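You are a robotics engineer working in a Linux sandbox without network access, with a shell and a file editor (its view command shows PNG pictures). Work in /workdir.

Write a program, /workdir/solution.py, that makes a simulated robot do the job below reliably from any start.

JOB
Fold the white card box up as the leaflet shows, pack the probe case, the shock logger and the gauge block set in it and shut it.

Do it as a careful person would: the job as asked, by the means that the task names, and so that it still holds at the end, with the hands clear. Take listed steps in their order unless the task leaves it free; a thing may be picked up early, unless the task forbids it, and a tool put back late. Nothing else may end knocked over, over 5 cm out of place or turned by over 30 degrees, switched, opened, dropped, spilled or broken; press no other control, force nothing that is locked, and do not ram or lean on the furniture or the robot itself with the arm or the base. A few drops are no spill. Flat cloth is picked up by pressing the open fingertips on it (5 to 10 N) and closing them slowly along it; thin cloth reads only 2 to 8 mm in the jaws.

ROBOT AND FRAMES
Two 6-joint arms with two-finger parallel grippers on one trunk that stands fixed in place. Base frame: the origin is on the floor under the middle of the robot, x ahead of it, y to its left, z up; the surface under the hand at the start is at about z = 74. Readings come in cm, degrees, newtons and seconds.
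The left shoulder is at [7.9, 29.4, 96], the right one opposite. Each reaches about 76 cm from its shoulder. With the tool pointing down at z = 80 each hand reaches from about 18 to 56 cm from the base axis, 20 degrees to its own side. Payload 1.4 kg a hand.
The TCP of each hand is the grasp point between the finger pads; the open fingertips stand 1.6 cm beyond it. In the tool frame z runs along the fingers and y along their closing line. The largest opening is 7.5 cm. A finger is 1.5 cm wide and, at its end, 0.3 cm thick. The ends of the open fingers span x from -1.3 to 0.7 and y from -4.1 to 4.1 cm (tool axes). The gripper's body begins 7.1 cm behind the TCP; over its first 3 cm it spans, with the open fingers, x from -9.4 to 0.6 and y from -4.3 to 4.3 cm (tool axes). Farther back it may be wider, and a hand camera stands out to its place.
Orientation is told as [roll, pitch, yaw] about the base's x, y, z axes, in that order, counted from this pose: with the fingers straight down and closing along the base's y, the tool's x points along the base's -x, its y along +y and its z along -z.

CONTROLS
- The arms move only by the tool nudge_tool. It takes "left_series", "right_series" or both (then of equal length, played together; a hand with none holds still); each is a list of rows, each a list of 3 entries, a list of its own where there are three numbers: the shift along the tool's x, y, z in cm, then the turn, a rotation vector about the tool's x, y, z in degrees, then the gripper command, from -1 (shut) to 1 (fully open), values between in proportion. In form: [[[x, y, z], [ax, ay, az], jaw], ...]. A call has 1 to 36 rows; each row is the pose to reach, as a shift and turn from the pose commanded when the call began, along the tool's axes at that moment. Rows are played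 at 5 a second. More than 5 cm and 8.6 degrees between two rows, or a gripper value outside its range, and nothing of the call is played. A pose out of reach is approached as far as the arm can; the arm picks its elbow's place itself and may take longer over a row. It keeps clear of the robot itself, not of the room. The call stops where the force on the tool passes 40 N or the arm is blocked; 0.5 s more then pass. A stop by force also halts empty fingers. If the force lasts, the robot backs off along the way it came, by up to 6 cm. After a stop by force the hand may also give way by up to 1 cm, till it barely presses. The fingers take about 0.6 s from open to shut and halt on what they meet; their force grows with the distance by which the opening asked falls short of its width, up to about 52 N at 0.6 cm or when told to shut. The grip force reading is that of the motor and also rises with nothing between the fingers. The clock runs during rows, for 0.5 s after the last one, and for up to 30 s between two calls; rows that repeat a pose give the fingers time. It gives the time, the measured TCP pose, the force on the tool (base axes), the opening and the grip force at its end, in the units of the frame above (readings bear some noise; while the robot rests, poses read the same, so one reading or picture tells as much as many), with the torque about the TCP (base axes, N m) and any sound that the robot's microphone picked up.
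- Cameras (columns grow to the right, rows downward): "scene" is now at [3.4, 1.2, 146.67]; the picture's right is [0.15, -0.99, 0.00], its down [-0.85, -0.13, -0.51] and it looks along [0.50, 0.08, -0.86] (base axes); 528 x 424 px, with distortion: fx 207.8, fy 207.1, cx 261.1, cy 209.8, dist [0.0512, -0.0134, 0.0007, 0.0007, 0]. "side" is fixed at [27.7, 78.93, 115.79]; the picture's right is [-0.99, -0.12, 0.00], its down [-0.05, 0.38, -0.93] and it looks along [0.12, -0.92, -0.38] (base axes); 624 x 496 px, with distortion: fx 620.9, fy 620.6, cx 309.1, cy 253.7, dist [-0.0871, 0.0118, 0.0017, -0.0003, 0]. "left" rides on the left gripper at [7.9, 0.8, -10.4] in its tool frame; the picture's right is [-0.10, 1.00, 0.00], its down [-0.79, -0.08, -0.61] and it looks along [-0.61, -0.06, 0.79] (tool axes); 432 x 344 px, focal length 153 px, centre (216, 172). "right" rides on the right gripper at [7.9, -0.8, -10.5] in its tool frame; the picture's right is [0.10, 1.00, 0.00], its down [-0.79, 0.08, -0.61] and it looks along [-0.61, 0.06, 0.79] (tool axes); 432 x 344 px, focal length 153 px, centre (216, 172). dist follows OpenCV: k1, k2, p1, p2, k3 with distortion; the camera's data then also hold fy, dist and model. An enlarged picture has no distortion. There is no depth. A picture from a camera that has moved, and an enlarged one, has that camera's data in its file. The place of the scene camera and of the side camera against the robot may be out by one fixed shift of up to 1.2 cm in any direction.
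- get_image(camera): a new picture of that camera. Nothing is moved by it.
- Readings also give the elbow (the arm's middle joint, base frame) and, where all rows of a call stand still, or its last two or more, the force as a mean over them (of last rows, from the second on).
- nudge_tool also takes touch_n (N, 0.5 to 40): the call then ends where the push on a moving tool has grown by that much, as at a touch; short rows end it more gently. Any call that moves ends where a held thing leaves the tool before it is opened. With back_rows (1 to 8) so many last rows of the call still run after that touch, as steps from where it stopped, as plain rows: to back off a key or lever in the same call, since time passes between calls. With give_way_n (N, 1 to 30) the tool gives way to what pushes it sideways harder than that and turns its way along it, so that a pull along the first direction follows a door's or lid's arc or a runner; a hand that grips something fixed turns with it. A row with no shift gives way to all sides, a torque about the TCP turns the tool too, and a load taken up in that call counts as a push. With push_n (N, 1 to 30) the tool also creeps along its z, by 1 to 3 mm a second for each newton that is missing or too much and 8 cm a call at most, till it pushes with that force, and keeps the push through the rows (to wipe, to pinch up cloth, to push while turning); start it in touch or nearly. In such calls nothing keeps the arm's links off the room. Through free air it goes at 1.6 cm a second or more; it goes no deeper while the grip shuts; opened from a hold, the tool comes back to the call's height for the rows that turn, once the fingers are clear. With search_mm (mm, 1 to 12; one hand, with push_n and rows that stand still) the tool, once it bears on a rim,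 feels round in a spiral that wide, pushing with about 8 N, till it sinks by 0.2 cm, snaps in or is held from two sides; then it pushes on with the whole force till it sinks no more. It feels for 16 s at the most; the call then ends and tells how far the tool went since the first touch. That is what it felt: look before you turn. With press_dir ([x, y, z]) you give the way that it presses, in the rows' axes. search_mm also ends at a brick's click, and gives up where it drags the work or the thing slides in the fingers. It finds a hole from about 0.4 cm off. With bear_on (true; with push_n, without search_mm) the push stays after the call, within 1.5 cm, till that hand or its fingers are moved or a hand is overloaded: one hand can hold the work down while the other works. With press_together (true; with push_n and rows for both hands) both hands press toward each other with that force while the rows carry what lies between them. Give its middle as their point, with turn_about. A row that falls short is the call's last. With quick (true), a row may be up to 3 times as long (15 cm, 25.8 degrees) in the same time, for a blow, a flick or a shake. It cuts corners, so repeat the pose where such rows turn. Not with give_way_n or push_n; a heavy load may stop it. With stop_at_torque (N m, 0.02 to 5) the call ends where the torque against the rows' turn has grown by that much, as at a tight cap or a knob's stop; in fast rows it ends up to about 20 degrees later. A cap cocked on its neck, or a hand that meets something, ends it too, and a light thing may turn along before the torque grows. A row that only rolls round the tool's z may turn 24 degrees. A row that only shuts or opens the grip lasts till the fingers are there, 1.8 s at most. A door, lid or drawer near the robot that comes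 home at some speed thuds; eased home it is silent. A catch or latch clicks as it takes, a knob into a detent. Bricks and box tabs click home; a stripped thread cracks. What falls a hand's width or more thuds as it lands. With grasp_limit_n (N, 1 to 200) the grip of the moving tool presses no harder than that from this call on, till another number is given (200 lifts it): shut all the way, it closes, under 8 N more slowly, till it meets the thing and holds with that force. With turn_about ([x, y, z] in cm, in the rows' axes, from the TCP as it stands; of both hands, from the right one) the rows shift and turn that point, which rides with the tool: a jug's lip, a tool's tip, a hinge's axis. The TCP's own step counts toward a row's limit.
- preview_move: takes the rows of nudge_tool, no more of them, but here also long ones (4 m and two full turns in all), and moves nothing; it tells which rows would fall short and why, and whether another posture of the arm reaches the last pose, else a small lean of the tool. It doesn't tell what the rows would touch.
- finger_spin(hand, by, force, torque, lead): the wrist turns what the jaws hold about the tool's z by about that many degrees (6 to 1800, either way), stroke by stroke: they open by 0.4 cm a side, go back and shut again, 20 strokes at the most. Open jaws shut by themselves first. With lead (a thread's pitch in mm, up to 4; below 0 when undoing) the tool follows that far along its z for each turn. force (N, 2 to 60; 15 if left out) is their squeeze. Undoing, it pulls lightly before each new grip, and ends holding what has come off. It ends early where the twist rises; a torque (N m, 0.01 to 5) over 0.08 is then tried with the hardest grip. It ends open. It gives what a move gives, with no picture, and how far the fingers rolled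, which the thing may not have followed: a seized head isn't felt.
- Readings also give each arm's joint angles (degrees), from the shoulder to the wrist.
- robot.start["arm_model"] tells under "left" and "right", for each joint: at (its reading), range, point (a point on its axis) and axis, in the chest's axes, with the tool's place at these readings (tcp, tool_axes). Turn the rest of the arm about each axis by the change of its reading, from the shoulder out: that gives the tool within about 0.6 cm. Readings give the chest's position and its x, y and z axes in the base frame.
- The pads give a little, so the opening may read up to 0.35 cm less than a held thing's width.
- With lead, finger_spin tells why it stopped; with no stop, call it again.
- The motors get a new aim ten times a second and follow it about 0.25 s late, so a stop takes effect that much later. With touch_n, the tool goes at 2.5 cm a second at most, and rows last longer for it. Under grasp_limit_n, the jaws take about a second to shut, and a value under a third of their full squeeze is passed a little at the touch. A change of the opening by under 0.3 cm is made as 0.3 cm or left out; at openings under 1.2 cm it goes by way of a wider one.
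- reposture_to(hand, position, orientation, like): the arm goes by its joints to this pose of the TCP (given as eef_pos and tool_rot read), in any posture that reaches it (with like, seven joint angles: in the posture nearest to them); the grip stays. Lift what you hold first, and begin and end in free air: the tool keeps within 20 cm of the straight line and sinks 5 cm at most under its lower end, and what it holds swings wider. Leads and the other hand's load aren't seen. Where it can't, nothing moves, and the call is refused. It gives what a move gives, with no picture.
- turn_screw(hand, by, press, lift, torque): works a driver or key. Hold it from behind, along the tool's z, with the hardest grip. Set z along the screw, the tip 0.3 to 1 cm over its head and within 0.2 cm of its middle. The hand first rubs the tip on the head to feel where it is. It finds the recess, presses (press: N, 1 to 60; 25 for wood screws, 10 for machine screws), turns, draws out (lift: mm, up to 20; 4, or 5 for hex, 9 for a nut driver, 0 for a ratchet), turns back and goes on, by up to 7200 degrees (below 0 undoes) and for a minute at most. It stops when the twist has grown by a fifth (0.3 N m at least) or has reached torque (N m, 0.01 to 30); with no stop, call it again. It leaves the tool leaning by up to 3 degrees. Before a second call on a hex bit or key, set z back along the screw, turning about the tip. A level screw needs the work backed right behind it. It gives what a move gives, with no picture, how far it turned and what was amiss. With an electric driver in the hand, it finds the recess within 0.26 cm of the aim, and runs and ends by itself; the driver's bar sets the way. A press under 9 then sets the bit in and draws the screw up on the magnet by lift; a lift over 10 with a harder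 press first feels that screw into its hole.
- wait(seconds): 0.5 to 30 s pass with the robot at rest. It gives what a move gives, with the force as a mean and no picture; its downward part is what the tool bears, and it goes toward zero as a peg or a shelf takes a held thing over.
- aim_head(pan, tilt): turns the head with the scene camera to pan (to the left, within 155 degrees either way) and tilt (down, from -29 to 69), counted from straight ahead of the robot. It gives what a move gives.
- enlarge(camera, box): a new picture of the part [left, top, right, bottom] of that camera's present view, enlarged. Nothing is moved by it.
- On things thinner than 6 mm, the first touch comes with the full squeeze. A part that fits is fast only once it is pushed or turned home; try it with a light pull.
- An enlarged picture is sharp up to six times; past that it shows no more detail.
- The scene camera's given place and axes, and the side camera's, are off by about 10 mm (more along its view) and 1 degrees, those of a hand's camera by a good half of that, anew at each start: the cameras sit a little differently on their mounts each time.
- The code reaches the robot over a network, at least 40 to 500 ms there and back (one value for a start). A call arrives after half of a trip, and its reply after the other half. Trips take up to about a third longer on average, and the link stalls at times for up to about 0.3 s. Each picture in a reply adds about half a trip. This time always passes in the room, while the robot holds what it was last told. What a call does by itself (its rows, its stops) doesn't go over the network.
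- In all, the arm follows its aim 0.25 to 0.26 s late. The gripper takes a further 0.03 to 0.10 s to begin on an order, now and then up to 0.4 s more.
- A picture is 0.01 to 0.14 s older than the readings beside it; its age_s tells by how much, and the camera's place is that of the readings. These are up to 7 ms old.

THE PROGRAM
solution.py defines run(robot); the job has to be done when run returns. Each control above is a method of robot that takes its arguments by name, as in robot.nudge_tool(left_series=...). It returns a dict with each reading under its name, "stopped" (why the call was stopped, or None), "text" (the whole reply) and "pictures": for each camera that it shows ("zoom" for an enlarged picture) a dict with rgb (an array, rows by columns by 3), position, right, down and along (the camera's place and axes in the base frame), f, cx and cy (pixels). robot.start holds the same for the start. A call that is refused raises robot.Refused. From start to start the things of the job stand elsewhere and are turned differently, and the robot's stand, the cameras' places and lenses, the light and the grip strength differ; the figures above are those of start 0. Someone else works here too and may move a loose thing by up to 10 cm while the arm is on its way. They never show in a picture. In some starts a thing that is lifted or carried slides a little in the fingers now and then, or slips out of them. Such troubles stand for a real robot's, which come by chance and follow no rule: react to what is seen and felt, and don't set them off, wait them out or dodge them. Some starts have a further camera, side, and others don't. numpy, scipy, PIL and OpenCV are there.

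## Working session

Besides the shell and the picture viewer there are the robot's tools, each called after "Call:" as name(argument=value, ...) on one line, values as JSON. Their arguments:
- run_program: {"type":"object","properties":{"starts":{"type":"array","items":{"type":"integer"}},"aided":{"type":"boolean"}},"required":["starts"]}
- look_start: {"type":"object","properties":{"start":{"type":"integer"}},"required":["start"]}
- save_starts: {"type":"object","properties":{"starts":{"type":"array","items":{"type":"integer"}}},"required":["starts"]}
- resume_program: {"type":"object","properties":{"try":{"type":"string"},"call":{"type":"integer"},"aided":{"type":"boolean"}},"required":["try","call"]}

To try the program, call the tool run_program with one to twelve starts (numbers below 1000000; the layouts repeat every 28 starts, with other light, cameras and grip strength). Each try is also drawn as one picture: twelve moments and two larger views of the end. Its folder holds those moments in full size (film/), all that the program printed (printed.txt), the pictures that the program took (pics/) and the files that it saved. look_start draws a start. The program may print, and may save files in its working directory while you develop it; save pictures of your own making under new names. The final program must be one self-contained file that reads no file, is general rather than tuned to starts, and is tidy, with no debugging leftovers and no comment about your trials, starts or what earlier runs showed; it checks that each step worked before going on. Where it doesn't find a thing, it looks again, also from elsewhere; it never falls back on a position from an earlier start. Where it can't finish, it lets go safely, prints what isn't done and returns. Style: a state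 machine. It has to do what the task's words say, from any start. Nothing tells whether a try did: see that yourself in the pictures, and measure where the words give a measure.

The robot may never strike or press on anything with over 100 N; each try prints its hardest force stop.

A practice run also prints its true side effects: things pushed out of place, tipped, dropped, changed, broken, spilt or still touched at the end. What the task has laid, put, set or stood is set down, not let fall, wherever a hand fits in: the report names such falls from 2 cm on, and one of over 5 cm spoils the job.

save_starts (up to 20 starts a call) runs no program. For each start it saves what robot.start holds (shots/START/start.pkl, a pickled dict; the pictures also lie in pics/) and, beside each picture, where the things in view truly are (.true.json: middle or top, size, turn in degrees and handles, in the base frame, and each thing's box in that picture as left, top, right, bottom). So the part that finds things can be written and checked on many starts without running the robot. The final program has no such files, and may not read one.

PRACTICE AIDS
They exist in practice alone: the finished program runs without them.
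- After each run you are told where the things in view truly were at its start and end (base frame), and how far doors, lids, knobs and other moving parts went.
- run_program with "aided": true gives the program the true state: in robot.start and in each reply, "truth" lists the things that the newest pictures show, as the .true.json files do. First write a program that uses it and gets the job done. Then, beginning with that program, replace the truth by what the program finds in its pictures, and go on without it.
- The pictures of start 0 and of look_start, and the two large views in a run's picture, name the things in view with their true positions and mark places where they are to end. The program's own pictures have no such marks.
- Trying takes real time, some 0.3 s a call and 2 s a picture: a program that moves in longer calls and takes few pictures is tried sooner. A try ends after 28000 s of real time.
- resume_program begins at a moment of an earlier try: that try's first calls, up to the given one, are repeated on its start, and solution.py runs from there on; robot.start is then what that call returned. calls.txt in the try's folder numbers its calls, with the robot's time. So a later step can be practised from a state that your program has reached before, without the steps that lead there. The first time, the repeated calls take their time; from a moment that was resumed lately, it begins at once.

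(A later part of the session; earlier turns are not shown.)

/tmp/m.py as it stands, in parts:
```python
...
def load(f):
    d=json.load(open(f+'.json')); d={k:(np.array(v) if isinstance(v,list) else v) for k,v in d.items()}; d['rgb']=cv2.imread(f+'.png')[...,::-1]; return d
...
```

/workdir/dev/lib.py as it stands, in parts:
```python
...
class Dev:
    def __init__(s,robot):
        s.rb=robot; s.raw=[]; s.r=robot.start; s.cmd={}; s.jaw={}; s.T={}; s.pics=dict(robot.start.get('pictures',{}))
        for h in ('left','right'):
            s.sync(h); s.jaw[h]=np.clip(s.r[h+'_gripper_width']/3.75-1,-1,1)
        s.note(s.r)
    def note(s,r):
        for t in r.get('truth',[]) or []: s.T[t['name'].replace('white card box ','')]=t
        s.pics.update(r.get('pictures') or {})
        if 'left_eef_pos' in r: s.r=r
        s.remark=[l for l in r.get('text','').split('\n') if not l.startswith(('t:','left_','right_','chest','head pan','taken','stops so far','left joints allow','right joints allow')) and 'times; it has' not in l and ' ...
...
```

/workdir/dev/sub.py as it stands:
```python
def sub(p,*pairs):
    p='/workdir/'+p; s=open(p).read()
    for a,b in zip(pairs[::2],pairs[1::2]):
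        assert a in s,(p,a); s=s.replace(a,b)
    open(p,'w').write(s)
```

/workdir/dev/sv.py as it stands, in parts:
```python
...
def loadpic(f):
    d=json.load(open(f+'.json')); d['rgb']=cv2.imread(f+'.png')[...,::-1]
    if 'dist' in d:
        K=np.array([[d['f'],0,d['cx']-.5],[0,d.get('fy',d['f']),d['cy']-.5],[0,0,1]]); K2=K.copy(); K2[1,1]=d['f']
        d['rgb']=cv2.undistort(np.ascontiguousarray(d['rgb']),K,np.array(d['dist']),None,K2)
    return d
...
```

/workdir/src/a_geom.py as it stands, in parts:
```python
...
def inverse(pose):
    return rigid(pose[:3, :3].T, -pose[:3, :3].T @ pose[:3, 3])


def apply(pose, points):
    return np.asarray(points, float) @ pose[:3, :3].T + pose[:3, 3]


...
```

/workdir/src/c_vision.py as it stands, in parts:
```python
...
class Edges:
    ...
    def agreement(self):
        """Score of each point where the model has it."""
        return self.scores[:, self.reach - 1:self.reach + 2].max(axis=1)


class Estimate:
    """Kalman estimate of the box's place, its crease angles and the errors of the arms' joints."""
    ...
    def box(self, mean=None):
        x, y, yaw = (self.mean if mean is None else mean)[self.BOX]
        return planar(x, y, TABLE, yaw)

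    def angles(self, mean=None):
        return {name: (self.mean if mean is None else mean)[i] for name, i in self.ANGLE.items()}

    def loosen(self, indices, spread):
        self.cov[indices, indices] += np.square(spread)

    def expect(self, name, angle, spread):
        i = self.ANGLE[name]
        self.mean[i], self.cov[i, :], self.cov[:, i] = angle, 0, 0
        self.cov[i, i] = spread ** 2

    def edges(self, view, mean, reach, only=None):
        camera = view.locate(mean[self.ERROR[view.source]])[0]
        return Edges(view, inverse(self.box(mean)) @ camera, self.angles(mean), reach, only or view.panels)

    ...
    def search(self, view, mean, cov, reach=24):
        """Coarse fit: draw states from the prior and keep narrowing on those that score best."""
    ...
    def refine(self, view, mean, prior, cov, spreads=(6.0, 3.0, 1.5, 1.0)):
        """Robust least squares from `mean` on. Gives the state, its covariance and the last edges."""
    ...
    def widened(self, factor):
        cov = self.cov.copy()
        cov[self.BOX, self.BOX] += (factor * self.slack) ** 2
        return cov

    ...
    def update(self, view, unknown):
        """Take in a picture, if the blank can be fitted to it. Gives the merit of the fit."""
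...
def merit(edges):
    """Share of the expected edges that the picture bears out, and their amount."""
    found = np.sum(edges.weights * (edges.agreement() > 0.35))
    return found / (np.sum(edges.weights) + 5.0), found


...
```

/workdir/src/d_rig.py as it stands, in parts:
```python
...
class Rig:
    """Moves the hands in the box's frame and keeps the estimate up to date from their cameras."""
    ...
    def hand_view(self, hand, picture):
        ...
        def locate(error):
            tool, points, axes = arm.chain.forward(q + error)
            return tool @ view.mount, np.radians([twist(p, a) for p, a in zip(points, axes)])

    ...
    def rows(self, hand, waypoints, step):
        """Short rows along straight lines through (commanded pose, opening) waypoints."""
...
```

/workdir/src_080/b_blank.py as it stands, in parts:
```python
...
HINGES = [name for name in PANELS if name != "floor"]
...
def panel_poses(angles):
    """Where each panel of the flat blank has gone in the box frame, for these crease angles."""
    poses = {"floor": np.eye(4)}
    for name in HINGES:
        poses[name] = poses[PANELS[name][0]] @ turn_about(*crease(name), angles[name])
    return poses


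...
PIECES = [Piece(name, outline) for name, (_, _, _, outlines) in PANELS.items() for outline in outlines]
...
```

View /workdir/runs/083_start27/film.png

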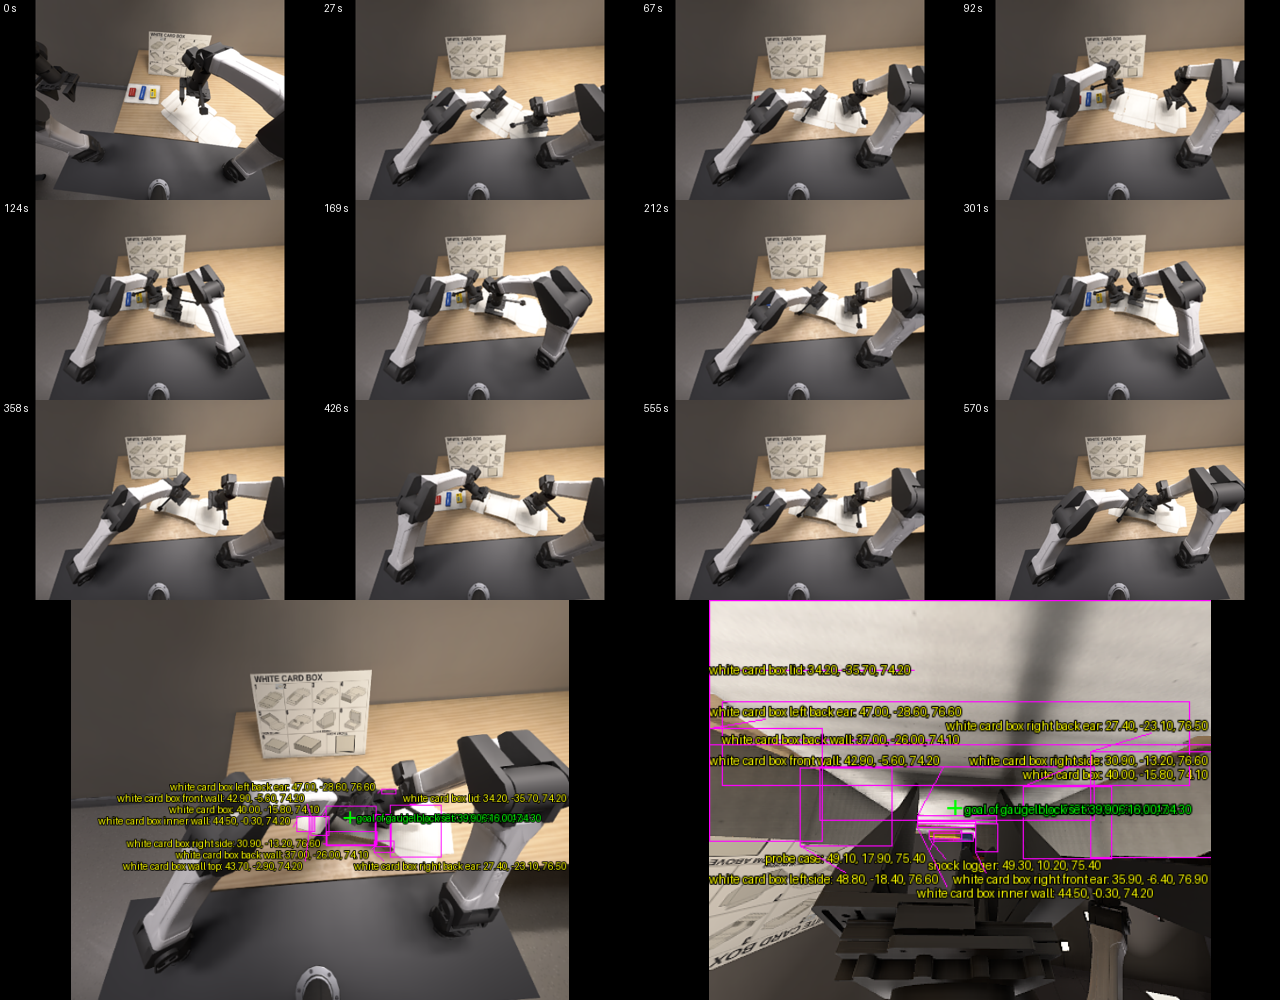

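```bash
cd /workdir; cat > dev/lg.sh <<'E'
#!/bin/bash
# usage: lg.sh run_dir [from_pattern] ; compact log: no look lines except poor ones
awk -v pat="$2" 'pat==""||$0~pat{on=1} on' /workdir/runs/$1/log.txt | python3 -c "
import sys,re
last=''
for l in sys.stdin:
    l=l.rstrip()
    l=re.sub(r'; the commanded pose is now the measured one','',l); l=re.sub(r'array\(\[ *([-\d.]+) *, *([-\d.]+) *,[^]]*\]\)',r'(\1 \2)',l)
    m=re.search(r'look . m([\d.]+)',l)
    if m and float(m.group(1))>${3:-0.5}: continue
    l=re.sub(r' (s[+-]|fe[+-]|be[+-])=-?\d+\??(?![\d(?])','',l) if '${4:-1}'=='1' else l
    print(l[:200])
"
E
chmod +x dev/lg.sh; dev/lg.sh 083_start18 "" 0.45; dev/lg.sh 083_start16 "" 0.45
```

```text
== checkpoint find_blank call 0 t 0 real 0
4 #4 survey [ 42.4 -14.4 119. ] 0.94
== checkpoint fold_sides call 11 t 19 real 15
19 #11 place side+: [ 42.1 -13.8 120.5] 20.4 -> [ 40. -11.  90.] 0.4
   >> #17 stopped in row 19 (left hand): the arm was blocked (hand on something outside)
36 #17 dragged {'right': (2.43 2.93), 'left': (1.97 -0.63)}
38 #20 place side+: [ 40.3 -12.4 111.8] 14.0 -> [ 40. -11.  90.] 0.4
51 #26 dragged {'right': (1.22 2.18), 'left': (0.77 -0.47)}
53 #27 dragged {'right': (0.03 -0.1), 'left': (0.48 -0.42)}
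54 #28 dragged {'right': (0.05 0.02), 'left': (0.45 -0.39)}
57 #31 place side+: [ 39.6 -11.9 105.2] 9.6 -> [ 40. -11.  90.] 0.4
69 #37 dragged {'right': (0.92 2.14), 'left': (0.42 -0.67)}
70 #38 dragged {'right': (0.06 0.), 'left': (0.27 -0.56)}
72 #39 dragged {'right': (0.02 -0.03), 'left': (0.23 -0.5)}
74 #42 place side+: [ 39.5 -11.7 101.9] 7.4 -> [ 40. -11.  90.] 0.4
86 #48 dragged {'right': (0.69 2.31), 'left': (0.34 -0.51)}
88 #49 dragged {'right': (0.11 0.03), 'left': (0.22 -0.44)}
189 #97 crushed: l [17.6 -2.8  0.2] [15.4  2.8  0.3] w6.0 g0 F[ 2  1 16] r [-2.3  5.2  2.2] [-2.2 -2.2  1.5] w7.5 g0 F[ 0  6 15]  s+=145(72) fe+=-19(1) be+=-19(0)
202 #101 place side-: [ 39.2 -11.8  99.4] 6.0 -> [ 40. -11.  90.] 0.4
220 #108 dragged {'right': (0.66 1.7), 'left': (0.27 -0.86)}
221 #109 dragged {'right': (0.27 0.74), 'left': (0.11 -0.66)}
222 #110 dragged {'right': (-0.04 -0.03), 'left': (0.03 -0.5)}
225 #113 place side-: [ 39.3 -11.6  97.3] 4.6 -> [ 40. -11.  90.] 0.4
236 #119 dragged {'right': (0.53 1.43), 'left': (0.31 -0.66)}
237 #120 dragged {'right': (0.38 1.11), 'left': (0.21 -0.62)}
239 #121 dragged {'right': (-0.05 -0.02), 'left': (0.05 -0.47)}
241 #124 place side-: [ 39.4 -11.4  96.2] 3.8 -> [ 40. -11.  90.] 0.4
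252 #130 dragged {'right': (0.3 1.2), 'left': (0.2 -0.62)}
254 #131 dragged {'right': (0.18 1.13), 'left': (0.14 -0.59)}
255 #132 dragged {'right': (0.08 0.43), 'left': (0.06 -0.54)}
258 #135 place side-: [ 39.4 -11.4  96. ] 3.6 -> [ 40. -11.  90.] 0.4
268 #141 dragged {'right': (0.39 1.19), 'left': (0.24 -0.65)}
269 #142 dragged {'right': (0.25 1.12), 'left': (0.14 -0.62)}
271 #143 dragged {'right': (0.01 0.24), 'left': (0.08 -0.57)}
   >> #171 stopped in row 9 (right hand): the arm was blocked (hand on something outside)
376 #191 crushed: l [17.7 -2.8  0.1] [15.6  2.8  0.2] w6.0 g0 F[ 1  2 16] r [-2.5  1.3  0.9] [-2.4 -6.2  1.6] w7.5 g1 F[ 1 -6 18]  s-=147(73) fe-=-24(1) be-=-24(0)
== checkpoint fold_front_ears call 196 t 394 real 597
394 #196 place front ear+: [ 39.9 -11.5  96.1] 4.8 -> [ 40. -11.  90.] 0.4
409 #202 dragged {'right': (0.39 1.37), 'left': (0.41 -0.08)}
410 #203 dragged {'right': (0.29 1.07), 'left': (0.38 -0.03)}
412 #204 dragged {'right': (-0.01 -0.02), 'left': (0.26 -0.07)}
414 #207 place front ear+: [ 39.8 -11.3  95.1] 4.3 -> [ 40. -11.  90.] 0.4
426 #213 dragged {'right': (0.35 1.19), 'left': (0.26 -0.06)}
427 #214 dragged {'right': (0.19 1.12), 'left': (0.23 -0.04)}
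428 #215 dragged {'right': (0.02 0.29), 'left': (0.22 -0.05)}
431 #218 place front ear+: [ 39.8 -11.3  94.8] 3.8 -> [ 40. -11.  90.] 0.4
442 #224 dragged {'right': (0.21 1.14), 'left': (0.22 0.03)}
443 #225 dragged {'right': (0.23 1.09), 'left': (0.21 0.01)}
445 #226 dragged {'right': (0.11 0.48), 'left': (0.19 0.01)}
447 #229 place front ear+: [ 39.8 -11.3  94.7] 3.7 -> [ 40. -11.  90.] 0.4
459 #235 dragged {'right': (0.18 1.09), 'left': (0.24 -0.08)}
460 #236 dragged {'right': (0.18 1.02), 'left': (0.22 -0.06)}
462 #237 dragged {'right': (0.11 0.37), 'left': (0.18 -0.07)}
   >> #241 right hand out of reach, approached as far as the arm can: row 16 (row 16: the arm would meet the other arm; short by 0.5 cm and 4.0 degrees)
469 #242 TROUBLE the right hand was held up on its way: l [ 3.4 -2.5  6.5] [0.8 1.7 6.6] w5.0 g0 F[-1 -1  1] r [-6.3  2.2 11.5] [-7.2 -3.7 11.2] w6.0 g0 F[-1 -4 -1] 
   >> #243 left hand out of reach, approached as far as the arm can: row 1 (row 1: the arm would meet the other arm; short by 0.6 cm and 1.0 degrees)
478 #247 survey [ 40. -12.  92.] 0.90
== again fold_front_ears
487 #254 place front ear+: [ 40.  -10.7  94.2] 2.8 -> [ 40. -11.  90.] 0.4
503 #261 look l m0.41/65 box 39.0 -11.7 y94 t0 (+0.9 +1.2 +0)|
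513 #264 front ear+: l [4.7 5.7 1.6] [4.7 5.7 1.6] w0.0 g39 F[1 0 0] r [-4.3  2.2  0.8] [-4.3 -3.8  0.8] w6.0 g0 F[-2  2 19]  s+=86(89) fe+=144(-14)
530 #267 look l m0.45/80 box 39.0 -11.7 y94 t0 (+0.9 +1.2 +0)| s+=85(89) fe+=86(6)
530 #267 place front ear-: [ 39.9 -10.5  93.6] 2.3 -> [ 40. -11.  90.] 0.4
544 #272 front ear-: l [ 4.8 -7.7  0.8] [ 4.8 -7.7  0.8] w0.0 g39 F[5 3 1] r [-4.3  2.2  0.8] [-4.3 -3.8  0.8] w6.0 g0 F[-2  1 18]  s-=90(94) fe-=150(-32)
== checkpoint start_inner_wall call 276 t 565 real 852
570 #277 place top: [ 40.3 -10.8  95.4] 2.2 -> [ 40. -11.  90.] 0.3
== checkpoint raise_front_wall call 307 t 631 real 955
631 #307 place front: [ 40.3 -11.4  95.2] 6.3 -> [ 40. -11.  90.] 0.7
648 #313 dragged {'right': (0.29 1.56), 'left': (0.45 0.19)}
649 #314 dragged {'right': (0.3 1.25), 'left': (0.41 0.19)}
651 #315 dragged {'right': (0.02 0.34), 'left': (0.24 0.05)}
654 #318 place front: [ 40.  -11.3  94.5] 5.5 -> [ 40. -11.  90.] 0.7
664 #324 dragged {'right': (0.22 1.24), 'left': (0.31 0.08)}
666 #325 dragged {'right': (0.15 1.13), 'left': (0.29 0.09)}
667 #326 dragged {'right': (0.13 0.84), 'left': (0.26 0.11)}
670 #329 place front: [ 40.1 -11.3  94.5] 5.5 -> [ 40. -11.  90.] 0.7
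681 #335 dragged {'right': (0.18 1.28), 'left': (0.32 0.12)}
683 #336 dragged {'right': (0.22 1.15), 'left': (0.3 0.14)}
684 #337 dragged {'right': (0.12 0.71), 'left': (0.26 0.14)}
687 #340 place front: [ 40.  -11.3  94.4] 5.3 -> [ 40. -11.  90.] 0.7
698 #346 dragged {'right': (0.32 1.19), 'left': (0.29 0.15)}
699 #347 dragged {'right': (0.27 1.08), 'left': (0.28 0.16)}
701 #348 dragged {'right': (0.17 0.89), 'left': (0.27 0.16)}
   >> #352 right hand out of reach, approached as far as the arm can: row 15 (row 15: the arm would meet the other arm; short by 0.3 cm and 2.0 degrees)
710 #353 TROUBLE the right hand was held up on its way: l [ 3.6 -2.9  6.2] [0.8 1.3 6.3] w5.0 g0 F[ 0  0 -1] r [-7.2  1.6 12.1] [-9.1 -4.1 11.6] w6.1 g0 F[0 1 0]  T=24 I=3
   >> #354 left hand out of reach, approached as far as the arm can: row 1 (row 1: the arm would meet the other arm; short by 0.8 cm and 1.0 degrees)
718 #358 survey [ 39.6 -12.   92. ] 0.91
724 #361 look r m0.43/77 box 38.8 -12.0 y93 t0 (+0.8 +0.0 -1)| T=24 I=3
== again raise_front_wall
727 #363 place front: [38.2 -9.4 95.1] 14.1 -> [ 40. -11.  90.] 0.7
743 #369 dragged {'right': (-0.64 1.48), 'left': (-0.88 -0.18)}
745 #370 dragged {'right': (-0.28 1.18), 'left': (-0.54 -0.2)}
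746 #371 dragged {'right': (0.59 0.37), 'left': (-0.01 -0.02)}
749 #374 place front: [ 40.1 -12.   93.3] 4.7 -> [ 40. -11.  90.] 0.7
760 #380 dragged {'right': (0.82 0.78), 'left': (0.77 0.06)}
762 #381 dragged {'right': (0.69 0.66), 'left': (0.65 0.02)}
763 #382 dragged {'right': (-0.25 0.07), 'left': (0.12 0.01)}
766 #385 place front: [ 40.  -11.6  92.1] 2.7 -> [ 40. -11.  90.] 0.7
   >> #386 right hand out of reach, approached as far as the arm can: row 17 (row 17: the arm would meet the other arm; short by 0.8 cm and 6.0 degrees)
771 #387 TROUBLE the right hand was held up on its way: l [ 3.4 -2.4  7.1] [0.6 1.7 7.1] w5.0 g0 F[ 0 -1  0] r [-5.6  2.  10.8] [-6.1 -4.  10.5] w6.1 g0 F[1 2 0]  T=24 I=3
real 1118 t 771
== checkpoint find_blank call 0 t 0 real 0
5 #4 survey [ 35.2 -23.2  95. ] 0.82
== checkpoint fold_sides call 11 t 18 real 16
18 #11 place side+: [ 32.5 -22.   94.6] 41.9 -> [ 39. -17.  81.] 3.5
33 #17 dragged {'right': (1.33 0.02), 'left': (0.83 -1.)}
34 #18 dragged {'right': (0.19 0.61), 'left': (0.04 0.31)}
35 #19 dragged {'right': (0.14 0.57), 'left': (0.03 0.31)}
38 #22 place side+: [ 37.7 -18.5  87.3] 5.5 -> [ 39. -17.  81.] 3.5
   >> #40 stopped in row 9 (right hand): the force on the tool passed its limit at 40 N (the readings are from after the stop)
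   >> #49 stopped in row 1 (right hand): the held thing left the tool
   >> #65 stopped in row 2 (right hand): the held thing left the tool
157 #77 crushed: l [18.3 -4.5  0. ] [16.  1.  0.] w6.0 g0 F[ 1  0 15] r [-2.3  6.2  2.4] [-2.3 -1.2  1.6] w7.5 g0 F[-1  6 13]  s+=144(72) fe+=-17(0) be+=-17(0)
171 #81 place side-: [ 34.9 -19.2  85.3] 5.7 -> [ 38. -17.  84.] 3.1
263 #121 crushed: l [18.3 -4.4  0. ] [16.   1.1  0. ] w6.0 g0 F[ 0  0 15] r [-2.3  2.1  1.1] [-2.1 -5.4  1.7] w7.5 g0 F[ 0 -4 19]  s-=146(74) fe-=-22(2) be-=-22(0)
== checkpoint fold_front_ears call 126 t 281 real 442
281 #126 place front ear+: [ 35.2 -19.3  85.7] 22.0 -> [ 39. -17.  81.] 4.9
296 #132 dragged {'right': (1.3 -1.14), 'left': (0.93 -1.38)}
297 #133 dragged {'right': (0.14 -0.08), 'left': (-0.1 0.42)}
300 #136 place front ear+: [ 38.1 -17.8  82.6] 4.0 -> [ 39. -17.  81.] 4.9
324 #146 front ear+: l [4.  7.1 1.2] [4.  7.1 1.2] w0.0 g43 F[-2 -5 -1] r [-5.2  3.3  0.5] [-5.2 -2.8  0.5] w6.1 g0 F[-2  2 18]  fe+=150(-12)
341 #149 place front ear-: [ 38.4 -17.7  81.9] 4.3 -> [ 36. -16.  84.] 2.1
360 #155 dragged {'right': (0.4 1.31)}
361 #156 dragged {'right': (-0.3 0.31)}
364 #158 place front ear-: [ 36.8 -16.4  82.8] 2.8 -> [ 36. -16.  84.] 2.1
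389 #168 front ear-: l [ 4.1 -6.9  1.3] [ 4.1 -6.9  1.3] w0.0 g38 F[3 3 0] r [-5.   3.3  0.6] [-5.  -2.7  0.5] w6.0 g0 F[-2  2 18]  fe-=145(-24)
== checkpoint start_inner_wall call 172 t 410 real 634
415 #173 place top: [ 37.2 -16.8  82.7] 2.6 -> [ 38. -17.  84.] 2.3
== checkpoint raise_front_wall call 203 t 487 real 746
487 #203 place front: [ 36.5 -18.3  83.8] 6.1 -> [ 38. -18.  84.] 5.8
516 #219 lifted: l [4.8 3.1 5.4] [4.8 3.1 5.4] w0.0 g42 F[2 0 5] r [-5.4  3.   0.5] [-5.3 -3.   0.5] w6.0 g0 F[-1  0 19]  F=90(0) T=74(23) I=13(3) fe+=96(90) fe-=90(87)
524 #223 look l m0.43/135 box 37.0 -18.3 y83 t0 (-0.2 +0.2 +1)| F=51(33) T=40(34) I=4
== checkpoint roll_inner_wall call 223 t 524 real 806
531 #227 roll 47: l [11.2  2.7  5.2] [8.3 2.7 8. ] w4.0 g0 F[1 1 1] r [-5.4  3.   0.5] [-5.3 -3.   0.5] w6.0 g0 F[-2 -1 20]  F=71(51) T=43 I=4
533 #229 roll 56: l [9.5 2.8 3.4] [5.6 2.7 7.5] w5.7 g0 F[1 0 2] r [-5.4  3.   0.5] [-5.3 -3.   0.5] w6.0 g0 F[-2  0 19]  F=82(51) T=56(40) I=6(3)
536 #231 roll 84: l [8.9 2.8 1.6] [4.5 2.7 6.1] w6.3 g1 F[0 0 3] r [-5.4  3.   0.5] [-5.3 -2.9  0.5] w6.0 g0 F[-2  0 20]  F=86(51) T=71(40) I=9(3)
538 #233 roll 100: l [8.6 2.8 1.4] [4.6 2.8 5.2] w5.4 g1 F[0 0 3] r [-5.4  3.   0.5] [-5.3 -2.9  0.5] w6.0 g0 F[-1  0 19]  F=85(51) T=81(40) I=12(3)
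540 #235 roll 115: l [8.5 2.8 1.5] [5.  2.8 4.1] w4.4 g2 F[1 1 4] r [-5.4  3.   0.5] [-5.3 -2.9  0.5] w6.0 g0 F[-2  0 19]  F=88(51) T=95(40) I=13(3) s+=90(86) fe-=90(87)
   >> #236 stopped in row 3 (left hand): the held thing left the tool
543 #238 roll 130: l [8.3 2.9 1.9] [5.2 2.8 3.7] w3.6 g2 F[3 1 6] r [-5.5  3.1  0.5] [-5.4 -2.8  0.5] w6.0 g0 F[-3 -2 21]  F=88(51) T=98(40) I=21(3) s+=91(86) fe-=90(87)
   >> #239 stopped in row 4 (left hand): the held thing left the tool
547 #241 roll 145: l [8.4 2.8 2.2] [5.7 2.8 3.4] w2.9 g4 F[2 0 5] r [-5.4  3.   0.5] [-5.4 -3.   0.5] w6.0 g0 F[-2 -1 20]  F=88(51) T=97(40) I=35(3) s+=91(86)
   >> #242 stopped in row 5 (left hand): the held thing left the tool
551 #244 roll 160: l [8.2 2.8 2.4] [6.3 2.8 2.9] w1.9 g5 F[ 1 -1  3] r [-5.6  2.9  0.5] [-5.6 -3.1  0.5] w6.0 g0 F[ 0  0 22]  F=89(51) T=97(40) I=59(3) s+=90(86)
556 #246 squeezed: l [8.  2.8 2.9] [6.4 2.8 2.9] w1.6 g56 F[4 1 4] r [-5.6  2.9  0.5] [-5.5 -3.1  0.5] w6.0 g0 F[-1 -1 21]  F=90(51) T=95(40) I=64(3) s+=90(86)
561 #249 look l m0.39/68 box 37.1 -18.3 y83 t0 (-0.3 +0.2 +1)| F=51 T=57 I=34
561 #250 TROUBLE the inner wall does not go over: l [17.5  3.3  9.4] [10.4  3.2 12. ] w7.5 g0 F[-2 -3 -1] r [-5.5  2.9  0.5] [-5.5 -3.1  0.5] w6.0 g0 F[-1 -1 21]  F=51 T=57 I=34
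571 #255 survey [ 39.6 -18.8  83. ] 0.90
580 #262 recovery failed: r [ 6.2 -0.9 10.3] [-0.3 -4.5 10.3] w7.5 g0 F[-1  2  0]  F=51 T=57 I=34
586 #266 survey [ 39.6 -18.8  83. ] 0.90
594 #273 recovery failed: r [ 6.1 -0.9 10.4] [-0.5 -4.5 10.4] w7.5 g0 F[ 0 -1  2]  F=51 T=57 I=34
601 #277 survey [ 39.6 -18.8  83. ] 0.90
610 #284 recovery failed: r [ 6.1 -1.1 10.3] [-0.4 -4.8 10.4] w7.5 g0 F[ 0 -1  0]  F=51 T=57 I=34
real 937 t 610
```

```bash
cd /workdir; ls runs/083_start0/pics | sed -n '1,12p'; cat > dev/lk.py <<'E'
"""offline replay of looks"""
import glob,pickle,zlib,base64,json,time,copy,os
exec(open('/workdir/dev/sv.py').read().split("if __name__")[0])
for f in sorted(glob.glob('/workdir/src/[d-x]_*.py')): exec(open(f).read())
def DBG(*a): pass
class Dummy: pass
def looks(run):
    out=[]; f=open('/workdir/runs/%s/looks.pkl'%run,'rb')
    while True:
        try: out.append(pickle.load(f))
        except EOFError: break
    for d in out: d['run']=run
    return out
_start={}
def start_of(run):
    if run not in _start:
        f=sorted(glob.glob('/workdir/runs/%s/ck_*.b64'%run))[0]
        import io
        class U(pickle.Unpickler):
            def find_class(s,m,n):
                try: return super().find_class(m,n)
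                except Exception: return object
        _start[run]=U(io.BytesIO(zlib.decompress(base64.b64decode(open(f).read())))).load()['start']
    return _start[run]
def picfile(d):
    fs=glob.glob('/workdir/runs/%s/pics/%03d_%s.png'%(d['run'],d['n'],d['hand'])); return fs[0][:-4] if fs else None
def setup(d):
    rb=Dummy(); rb.start=start_of(d['run']); g=Rig(rb)
    for h,a in g.arms.items(): a.__dict__.update(copy.deepcopy(d['arms'][h]))
    E=g.estimate; E.mean,E.cov,E.slack=d['mean'].copy(),d['cov'].copy(),d['slack'].copy()
    return g,g.hand_view(d['hand'],loadpic(picfile(d)))
def true_angles(d,E):
    return {n:d['T'][n]['now'] if n in d['T'] else E.angles()[n] for n in HINGES}
def overlay(view,edges,scale=2):
    im=cv2.resize(view.rgb[...,::-1].astype(np.uint8),None,fx=scale,fy=scale,interpolation=cv2.INTER_CUBIC)
    for p,a in zip(edges.pixels,edges.agreement()):
        cv2.circle(im,tuple(((p+0.5)*scale).astype(int).tolist()),1,(0,200,0) if a>0.35 else (0,0,255),-1)
    return im
def truefit(d):
    g,v=setup(d); E=g.estimate
    for n,a in true_angles(d,E).items(): E.expect(n,a,0.5)
    E.loosen(Estimate.ERROR[d['hand']],Estimate.JOINT_ERROR*0.2)
    m=E.search(v,E.mean,E.widened(1)); m,c,ed=E.refine(v,m,E.mean,E.widened(3))
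    return g,v,m,ed
E
cat > /tmp/t.py <<'E'
exec(open('/workdir/dev/lk.py').read())
ims=[]
for a in sys.argv[1:]:
    r,n=a.split(':'); d=[x for x in looks(r) if x['n']==int(n)][0]
    g,v,m,ed=truefit(d); print(a,merit(ed)); ims.append(overlay(v,ed))
cv2.imwrite('/tmp/a.png',np.vstack([np.hstack(ims[i:i+2]) for i in range(0,len(ims),2)]))
E
cp /tmp/t.py dev/ov.py; python3 dev/ov.py 083_start0:111 083_start0:199 083_start0:186 083_start0:152
```

```text
000_left.json
000_left.png
000_right.json
000_right.png
000_scene.json
000_scene.png
000_side.json
000_side.png
004_scene.json
004_scene.png
005_zoom.json
005_zoom.pngTraceback (most recent call last):
  File "/workdir/dev/ov.py", line 5, in <module>
    g,v,m,ed=truefit(d); print(a,merit(ed)); ims.append(overlay(v,ed))
             ~~~~~~~^^^
  File "<string>", line 40, in truefit
  File "<string>", line 31, in setup
  File "<string>", line 7, in loadpic
TypeError: unsupported operand type(s) for +: 'NoneType' and 'str'
```

View /tmp/a.png

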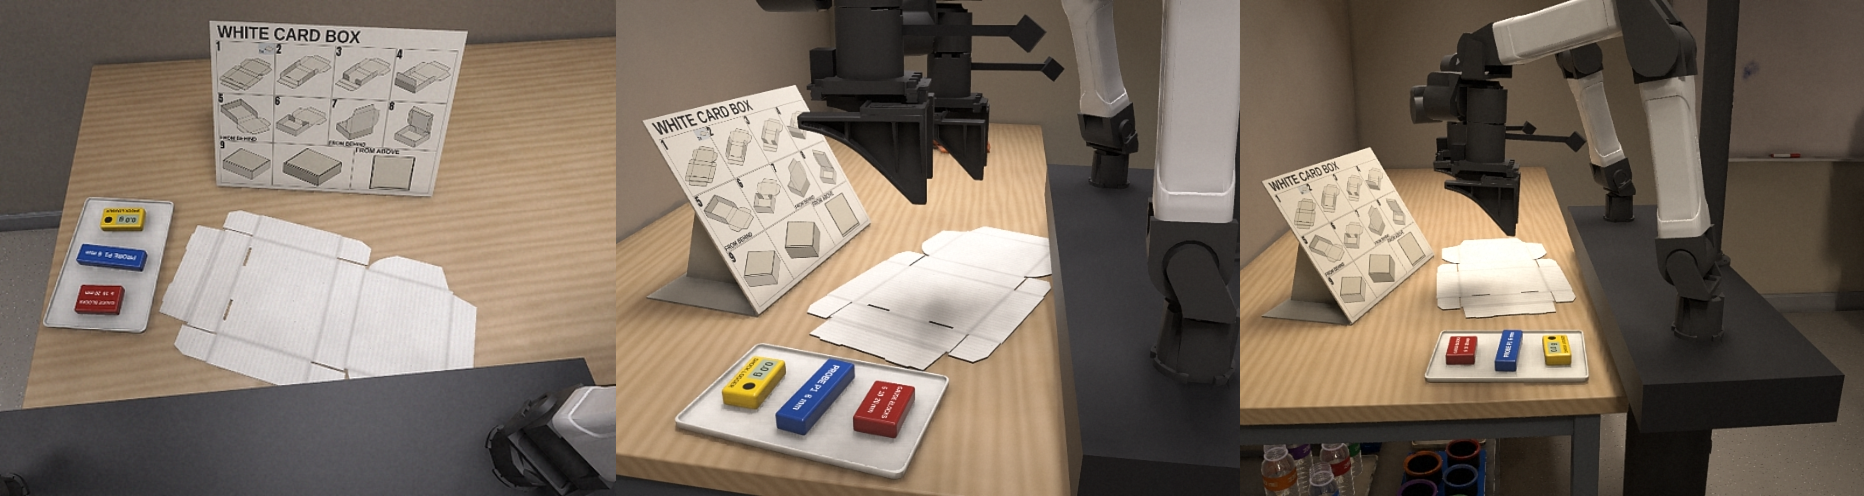

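```bash
cd /workdir; ls runs/083_start0/pics | grep png | tr '\n' ' ' | cut -c1-900; sed -n 1,14p runs/083_start0/calls.txt | cut -c1-150; cat runs/083_start0/pics/004_scene.json | cut -c1-500
```

```text
000_left.png 000_right.png 000_scene.png 000_side.png 004_scene.png 005_zoom.png 008_zoom.png 009_right.png 013_zoom.png 014_left.png 016_left.png 019_left.png 023_right.png 025_right.png 031_right.png 034_right.png 040_right.png 043_right.png 051_right.png 053_right.png 062_right.png 064_right.png 072_scene.png 077_right.png 080_right.png 082_right.png 088_right.png 090_right.png 097_right.png 099_right.png 106_right.png 108_right.png 115_right.png 117_right.png 124_scene.png 129_right.png 132_right.png 134_right.png 138_left.png 141_scene.png 145_left.png 147_left.png 150_scene.png 154_left.png 158_right.png 160_right.png 166_right.png 168_right.png 174_right.png 176_right.png 182_right.png 184_right.png 191_right.png 193_right.png 198_right.png 200_right.png 206_right.png 208_right.png 214_right.png 216_right.png 218_right.png 221_left.png 231_scene.png 235_left.png 236_scene.png 240_
1 4.4 s nudge_tool
2 5.9 s aim_head
3 6.3 s get_image
4 6.8 s enlarge
5 11.7 s nudge_tool
6 12.0 s enlarge
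7 12.5 s get_image
8 16.6 s nudge_tool
9 21.1 s nudge_tool
10 21.4 s enlarge
11 21.9 s get_image
12 24.5 s nudge_tool
13 24.9 s get_image
14 26.3 s nudge_tool
{"position": [3.7, -0.73, 146.9], "right": [-0.088, -0.9961, 0.0], "down": [-0.8443, 0.0746, -0.5306], "along": [0.5285, -0.0467, -0.8476], "f": 207.8, "cx": 261.1, "cy": 209.8, "fy": 207.1, "dist": [0.0512, -0.0134, 0.0007, 0.0007, 0], "model": "radial", "age_s": 0.041}
```

```bash
cd /workdir; python3 - <<'E'
exec(open('/workdir/dev/sub.py').read())
sub('dev/lk.py','''    for d in out: d['run']=run
''','''    for h in ('left','right'):
        fs=sorted(glob.glob('/workdir/runs/%s/pics/*_%s.png'%(run,h)),key=lambda f:int(os.path.basename(f).split('_')[0]))[1:]
        own=[d for d in out if d['hand']==h]
        if len(fs)!=len(own): print('count differs',run,h,len(fs),len(own))
        for d,f in zip(own,fs): d['file']=f[:-4]
    for d in out: d['run']=run
''','''    fs=glob.glob('/workdir/runs/%s/pics/%03d_%s.png'%(d['run'],d['n'],d['hand'])); return fs[0][:-4] if fs else None''','''    return d.get('file')''')
E
python3 dev/ov.py 083_start0:111 083_start0:199 083_start0:186 083_start0:152; for s in 16 18 27; do python3 -c "
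exec(open('/workdir/dev/lk.py').read()); print(len(looks('083_start$s')))"; done
```

```text
083_start0:111 (np.float64(0.5509597385984326), np.float64(93.55305346103432))
083_start0:199 (np.float64(0.2571728466411153), np.float64(69.0))
083_start0:186 (np.float64(0.46595731956677916), np.float64(108.27097343077716))
083_start0:152 (np.float64(0.5336529000168966), np.float64(70.94818387901708))
60
118
113
```

View /tmp/a.png

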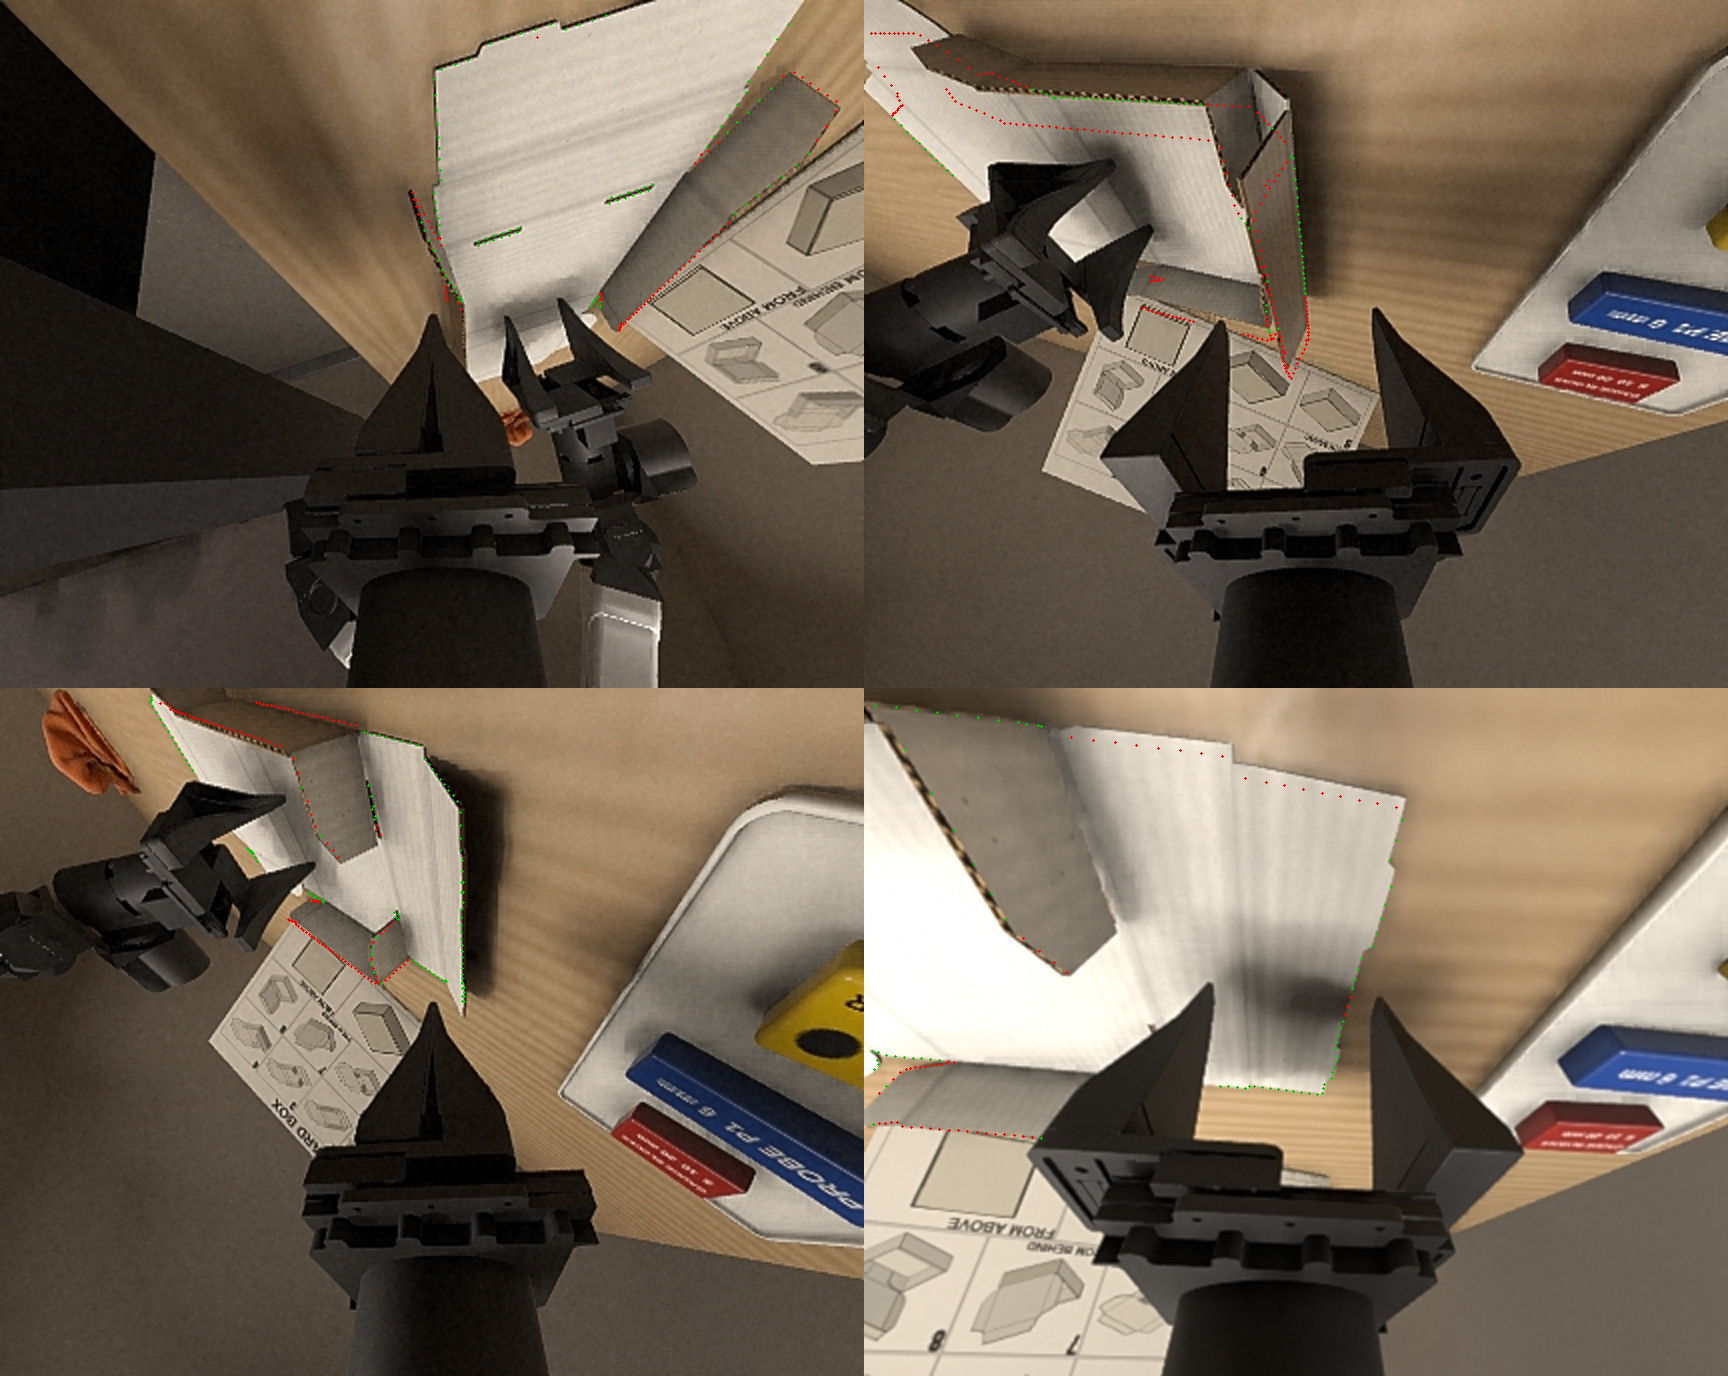

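```bash
cd /workdir; cat > /tmp/t.py <<'E'
exec(open('/workdir/dev/lk.py').read())
def cast2(poses,origin,rays):
    depth=np.full(len(rays),np.inf); nz=np.full(len(rays),-3.0); face=np.full(len(rays),-1); out=np.zeros(len(rays))
    for k,piece in enumerate(PIECES):
        pose=poses[piece.panel]; start=apply(inverse(pose),origin)
        slope=(piece.normals@pose[:3,:3].T)@rays.T; slope[slope==0]=1e-9
        reach=(piece.offsets-piece.normals@start)[:,None]/slope
        en=np.where(slope<0,reach,-np.inf); e=en.max(0)
        hit=np.flatnonzero((e<np.where(slope>0,reach,np.inf).min(0))&(e>0)&(e<depth)); depth[hit]=e[hit]
        f=en[:,hit].argmax(0); nz[hit]=np.where(piece.white[f],(piece.normals@pose[2,:3])[f],-2); face[hit]=k*20+f; out[hit]=f==len(piece.white)-1
    return depth,nz,face,out
for run in ('083_start0','083_start16','083_start18','083_start27'):
    L=looks(run); rows={}
    for d in L[8::4]:
        g,v=setup(d); E=g.estimate
        for n,a in true_angles(d,E).items(): E.expect(n,a,0.5)
        m,c,ed=E.refine(v,E.mean,E.mean,E.widened(3),(3,1.5,1))
        if merit(ed)[0]<0.45: continue
        cam=inverse(E.box(m))@v.locate(m[E.ERROR[v.source]])[0]
        H,W=v.light.shape; px=np.stack(np.meshgrid(np.arange(0,W,2),np.arange(0,H,2)),-1); sh=px.shape[:2]
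        rays=v.rays(cam,px).reshape(-1,3); dep,nz,face,out=(a.reshape(sh) for a in cast2(panel_poses(E.angles(m)),cam[:3,3],rays))
        f32=face.astype(np.float32); inner=(cv2.erode(f32,np.ones((3,3)))==cv2.dilate(f32,np.ones((3,3))))&(v.usable[::2,::2]>0)
        rgb=v.rgb[::2,::2]+8; y=np.dstack([np.log(rgb.mean(2)),np.log(rgb[...,2]/rgb[...,0])])
        up=inner&(nz>0.98)
        if up.sum()<200: continue
        ref=np.median(y[up],0)
        near=cv2.dilate((face>=0).astype(np.uint8),np.ones((9,9)))>0
        def add(k,mask):
            if mask.sum()>15: rows.setdefault(k,[]).append(np.median(y[mask],0)-ref)
        rows.setdefault('ref',[]).append(ref)
        add('bg',inner&near&(face<0)); add('cut',(nz==-2)&(v.usable[::2,::2]>0))
        for f in np.unique(face[inner&(nz>-1.5)]):
            mk=inner&(face==f); z=nz[mk][0]; add('%s %.1f'%('out' if out[mk][0] else 'in ',round(z*2.5)/2.5),mk)
    print(run)
    for k in sorted(rows): a=np.array(rows[k]); print('  %-9s n%3d  L %5.2f ±%.2f  C %5.2f ±%.2f'%(k,len(a),np.median(a[:,0]),a[:,0].std(),np.median(a[:,1]),a[:,1].std()))
E
time python3 /tmp/t.py
```

```text
083_start0
  bg        n 12  L -0.45 ±0.17  C -0.31 ±0.05
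  cut       n 12  L -0.74 ±0.19  C -0.32 ±0.08
  in  0.0   n 28  L -0.52 ±0.14  C -0.06 ±0.01
  in  0.4   n  6  L -0.44 ±0.10  C -0.04 ±0.02
  in  0.8   n 79  L -0.02 ±0.15  C -0.00 ±0.03
  out 0.0   n  4  L -0.62 ±0.01  C -0.10 ±0.00
  ref       n 12  L  5.45 ±0.10  C -0.10 ±0.02
083_start16
  bg        n 11  L -0.42 ±0.17  C -0.33 ±0.04
  cut       n 11  L -0.81 ±0.34  C -0.33 ±0.06
  in  0.0   n 24  L -0.58 ±0.15  C -0.06 ±0.01
  in  0.8   n 83  L -0.01 ±0.16  C -0.00 ±0.01
  out 0.0   n  2  L -0.68 ±0.04  C -0.08 ±0.00
  ref       n 11  L  5.29 ±0.15  C -0.09 ±0.00
083_start18
  bg        n 25  L -0.24 ±0.23  C -0.34 ±0.03
  cut       n 24  L -0.45 ±0.24  C -0.32 ±0.11
  in  0.0   n 43  L -0.56 ±0.16  C -0.07 ±0.04
  in  0.4   n  3  L -0.54 ±0.11  C -0.04 ±0.01
  in  0.8   n199  L  0.05 ±0.16  C  0.00 ±0.01
  out 0.0   n  8  L -0.48 ±0.50  C -0.08 ±0.11
  ref       n 25  L  5.21 ±0.12  C -0.09 ±0.00
083_start27
  bg        n 25  L -0.28 ±0.12  C -0.33 ±0.01
  cut       n 25  L -0.87 ±0.25  C -0.36 ±0.07
  in  0.0   n 51  L -0.61 ±0.20  C -0.07 ±0.02
  in  0.8   n218  L  0.03 ±0.15  C  0.00 ±0.01
  out 0.0   n 12  L -0.99 ±0.15  C -0.35 ±0.12
  ref       n 25  L  5.31 ±0.07  C -0.04 ±0.01
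real	0m7.633s
user	0m12.890s
sys	0m0.486s
```

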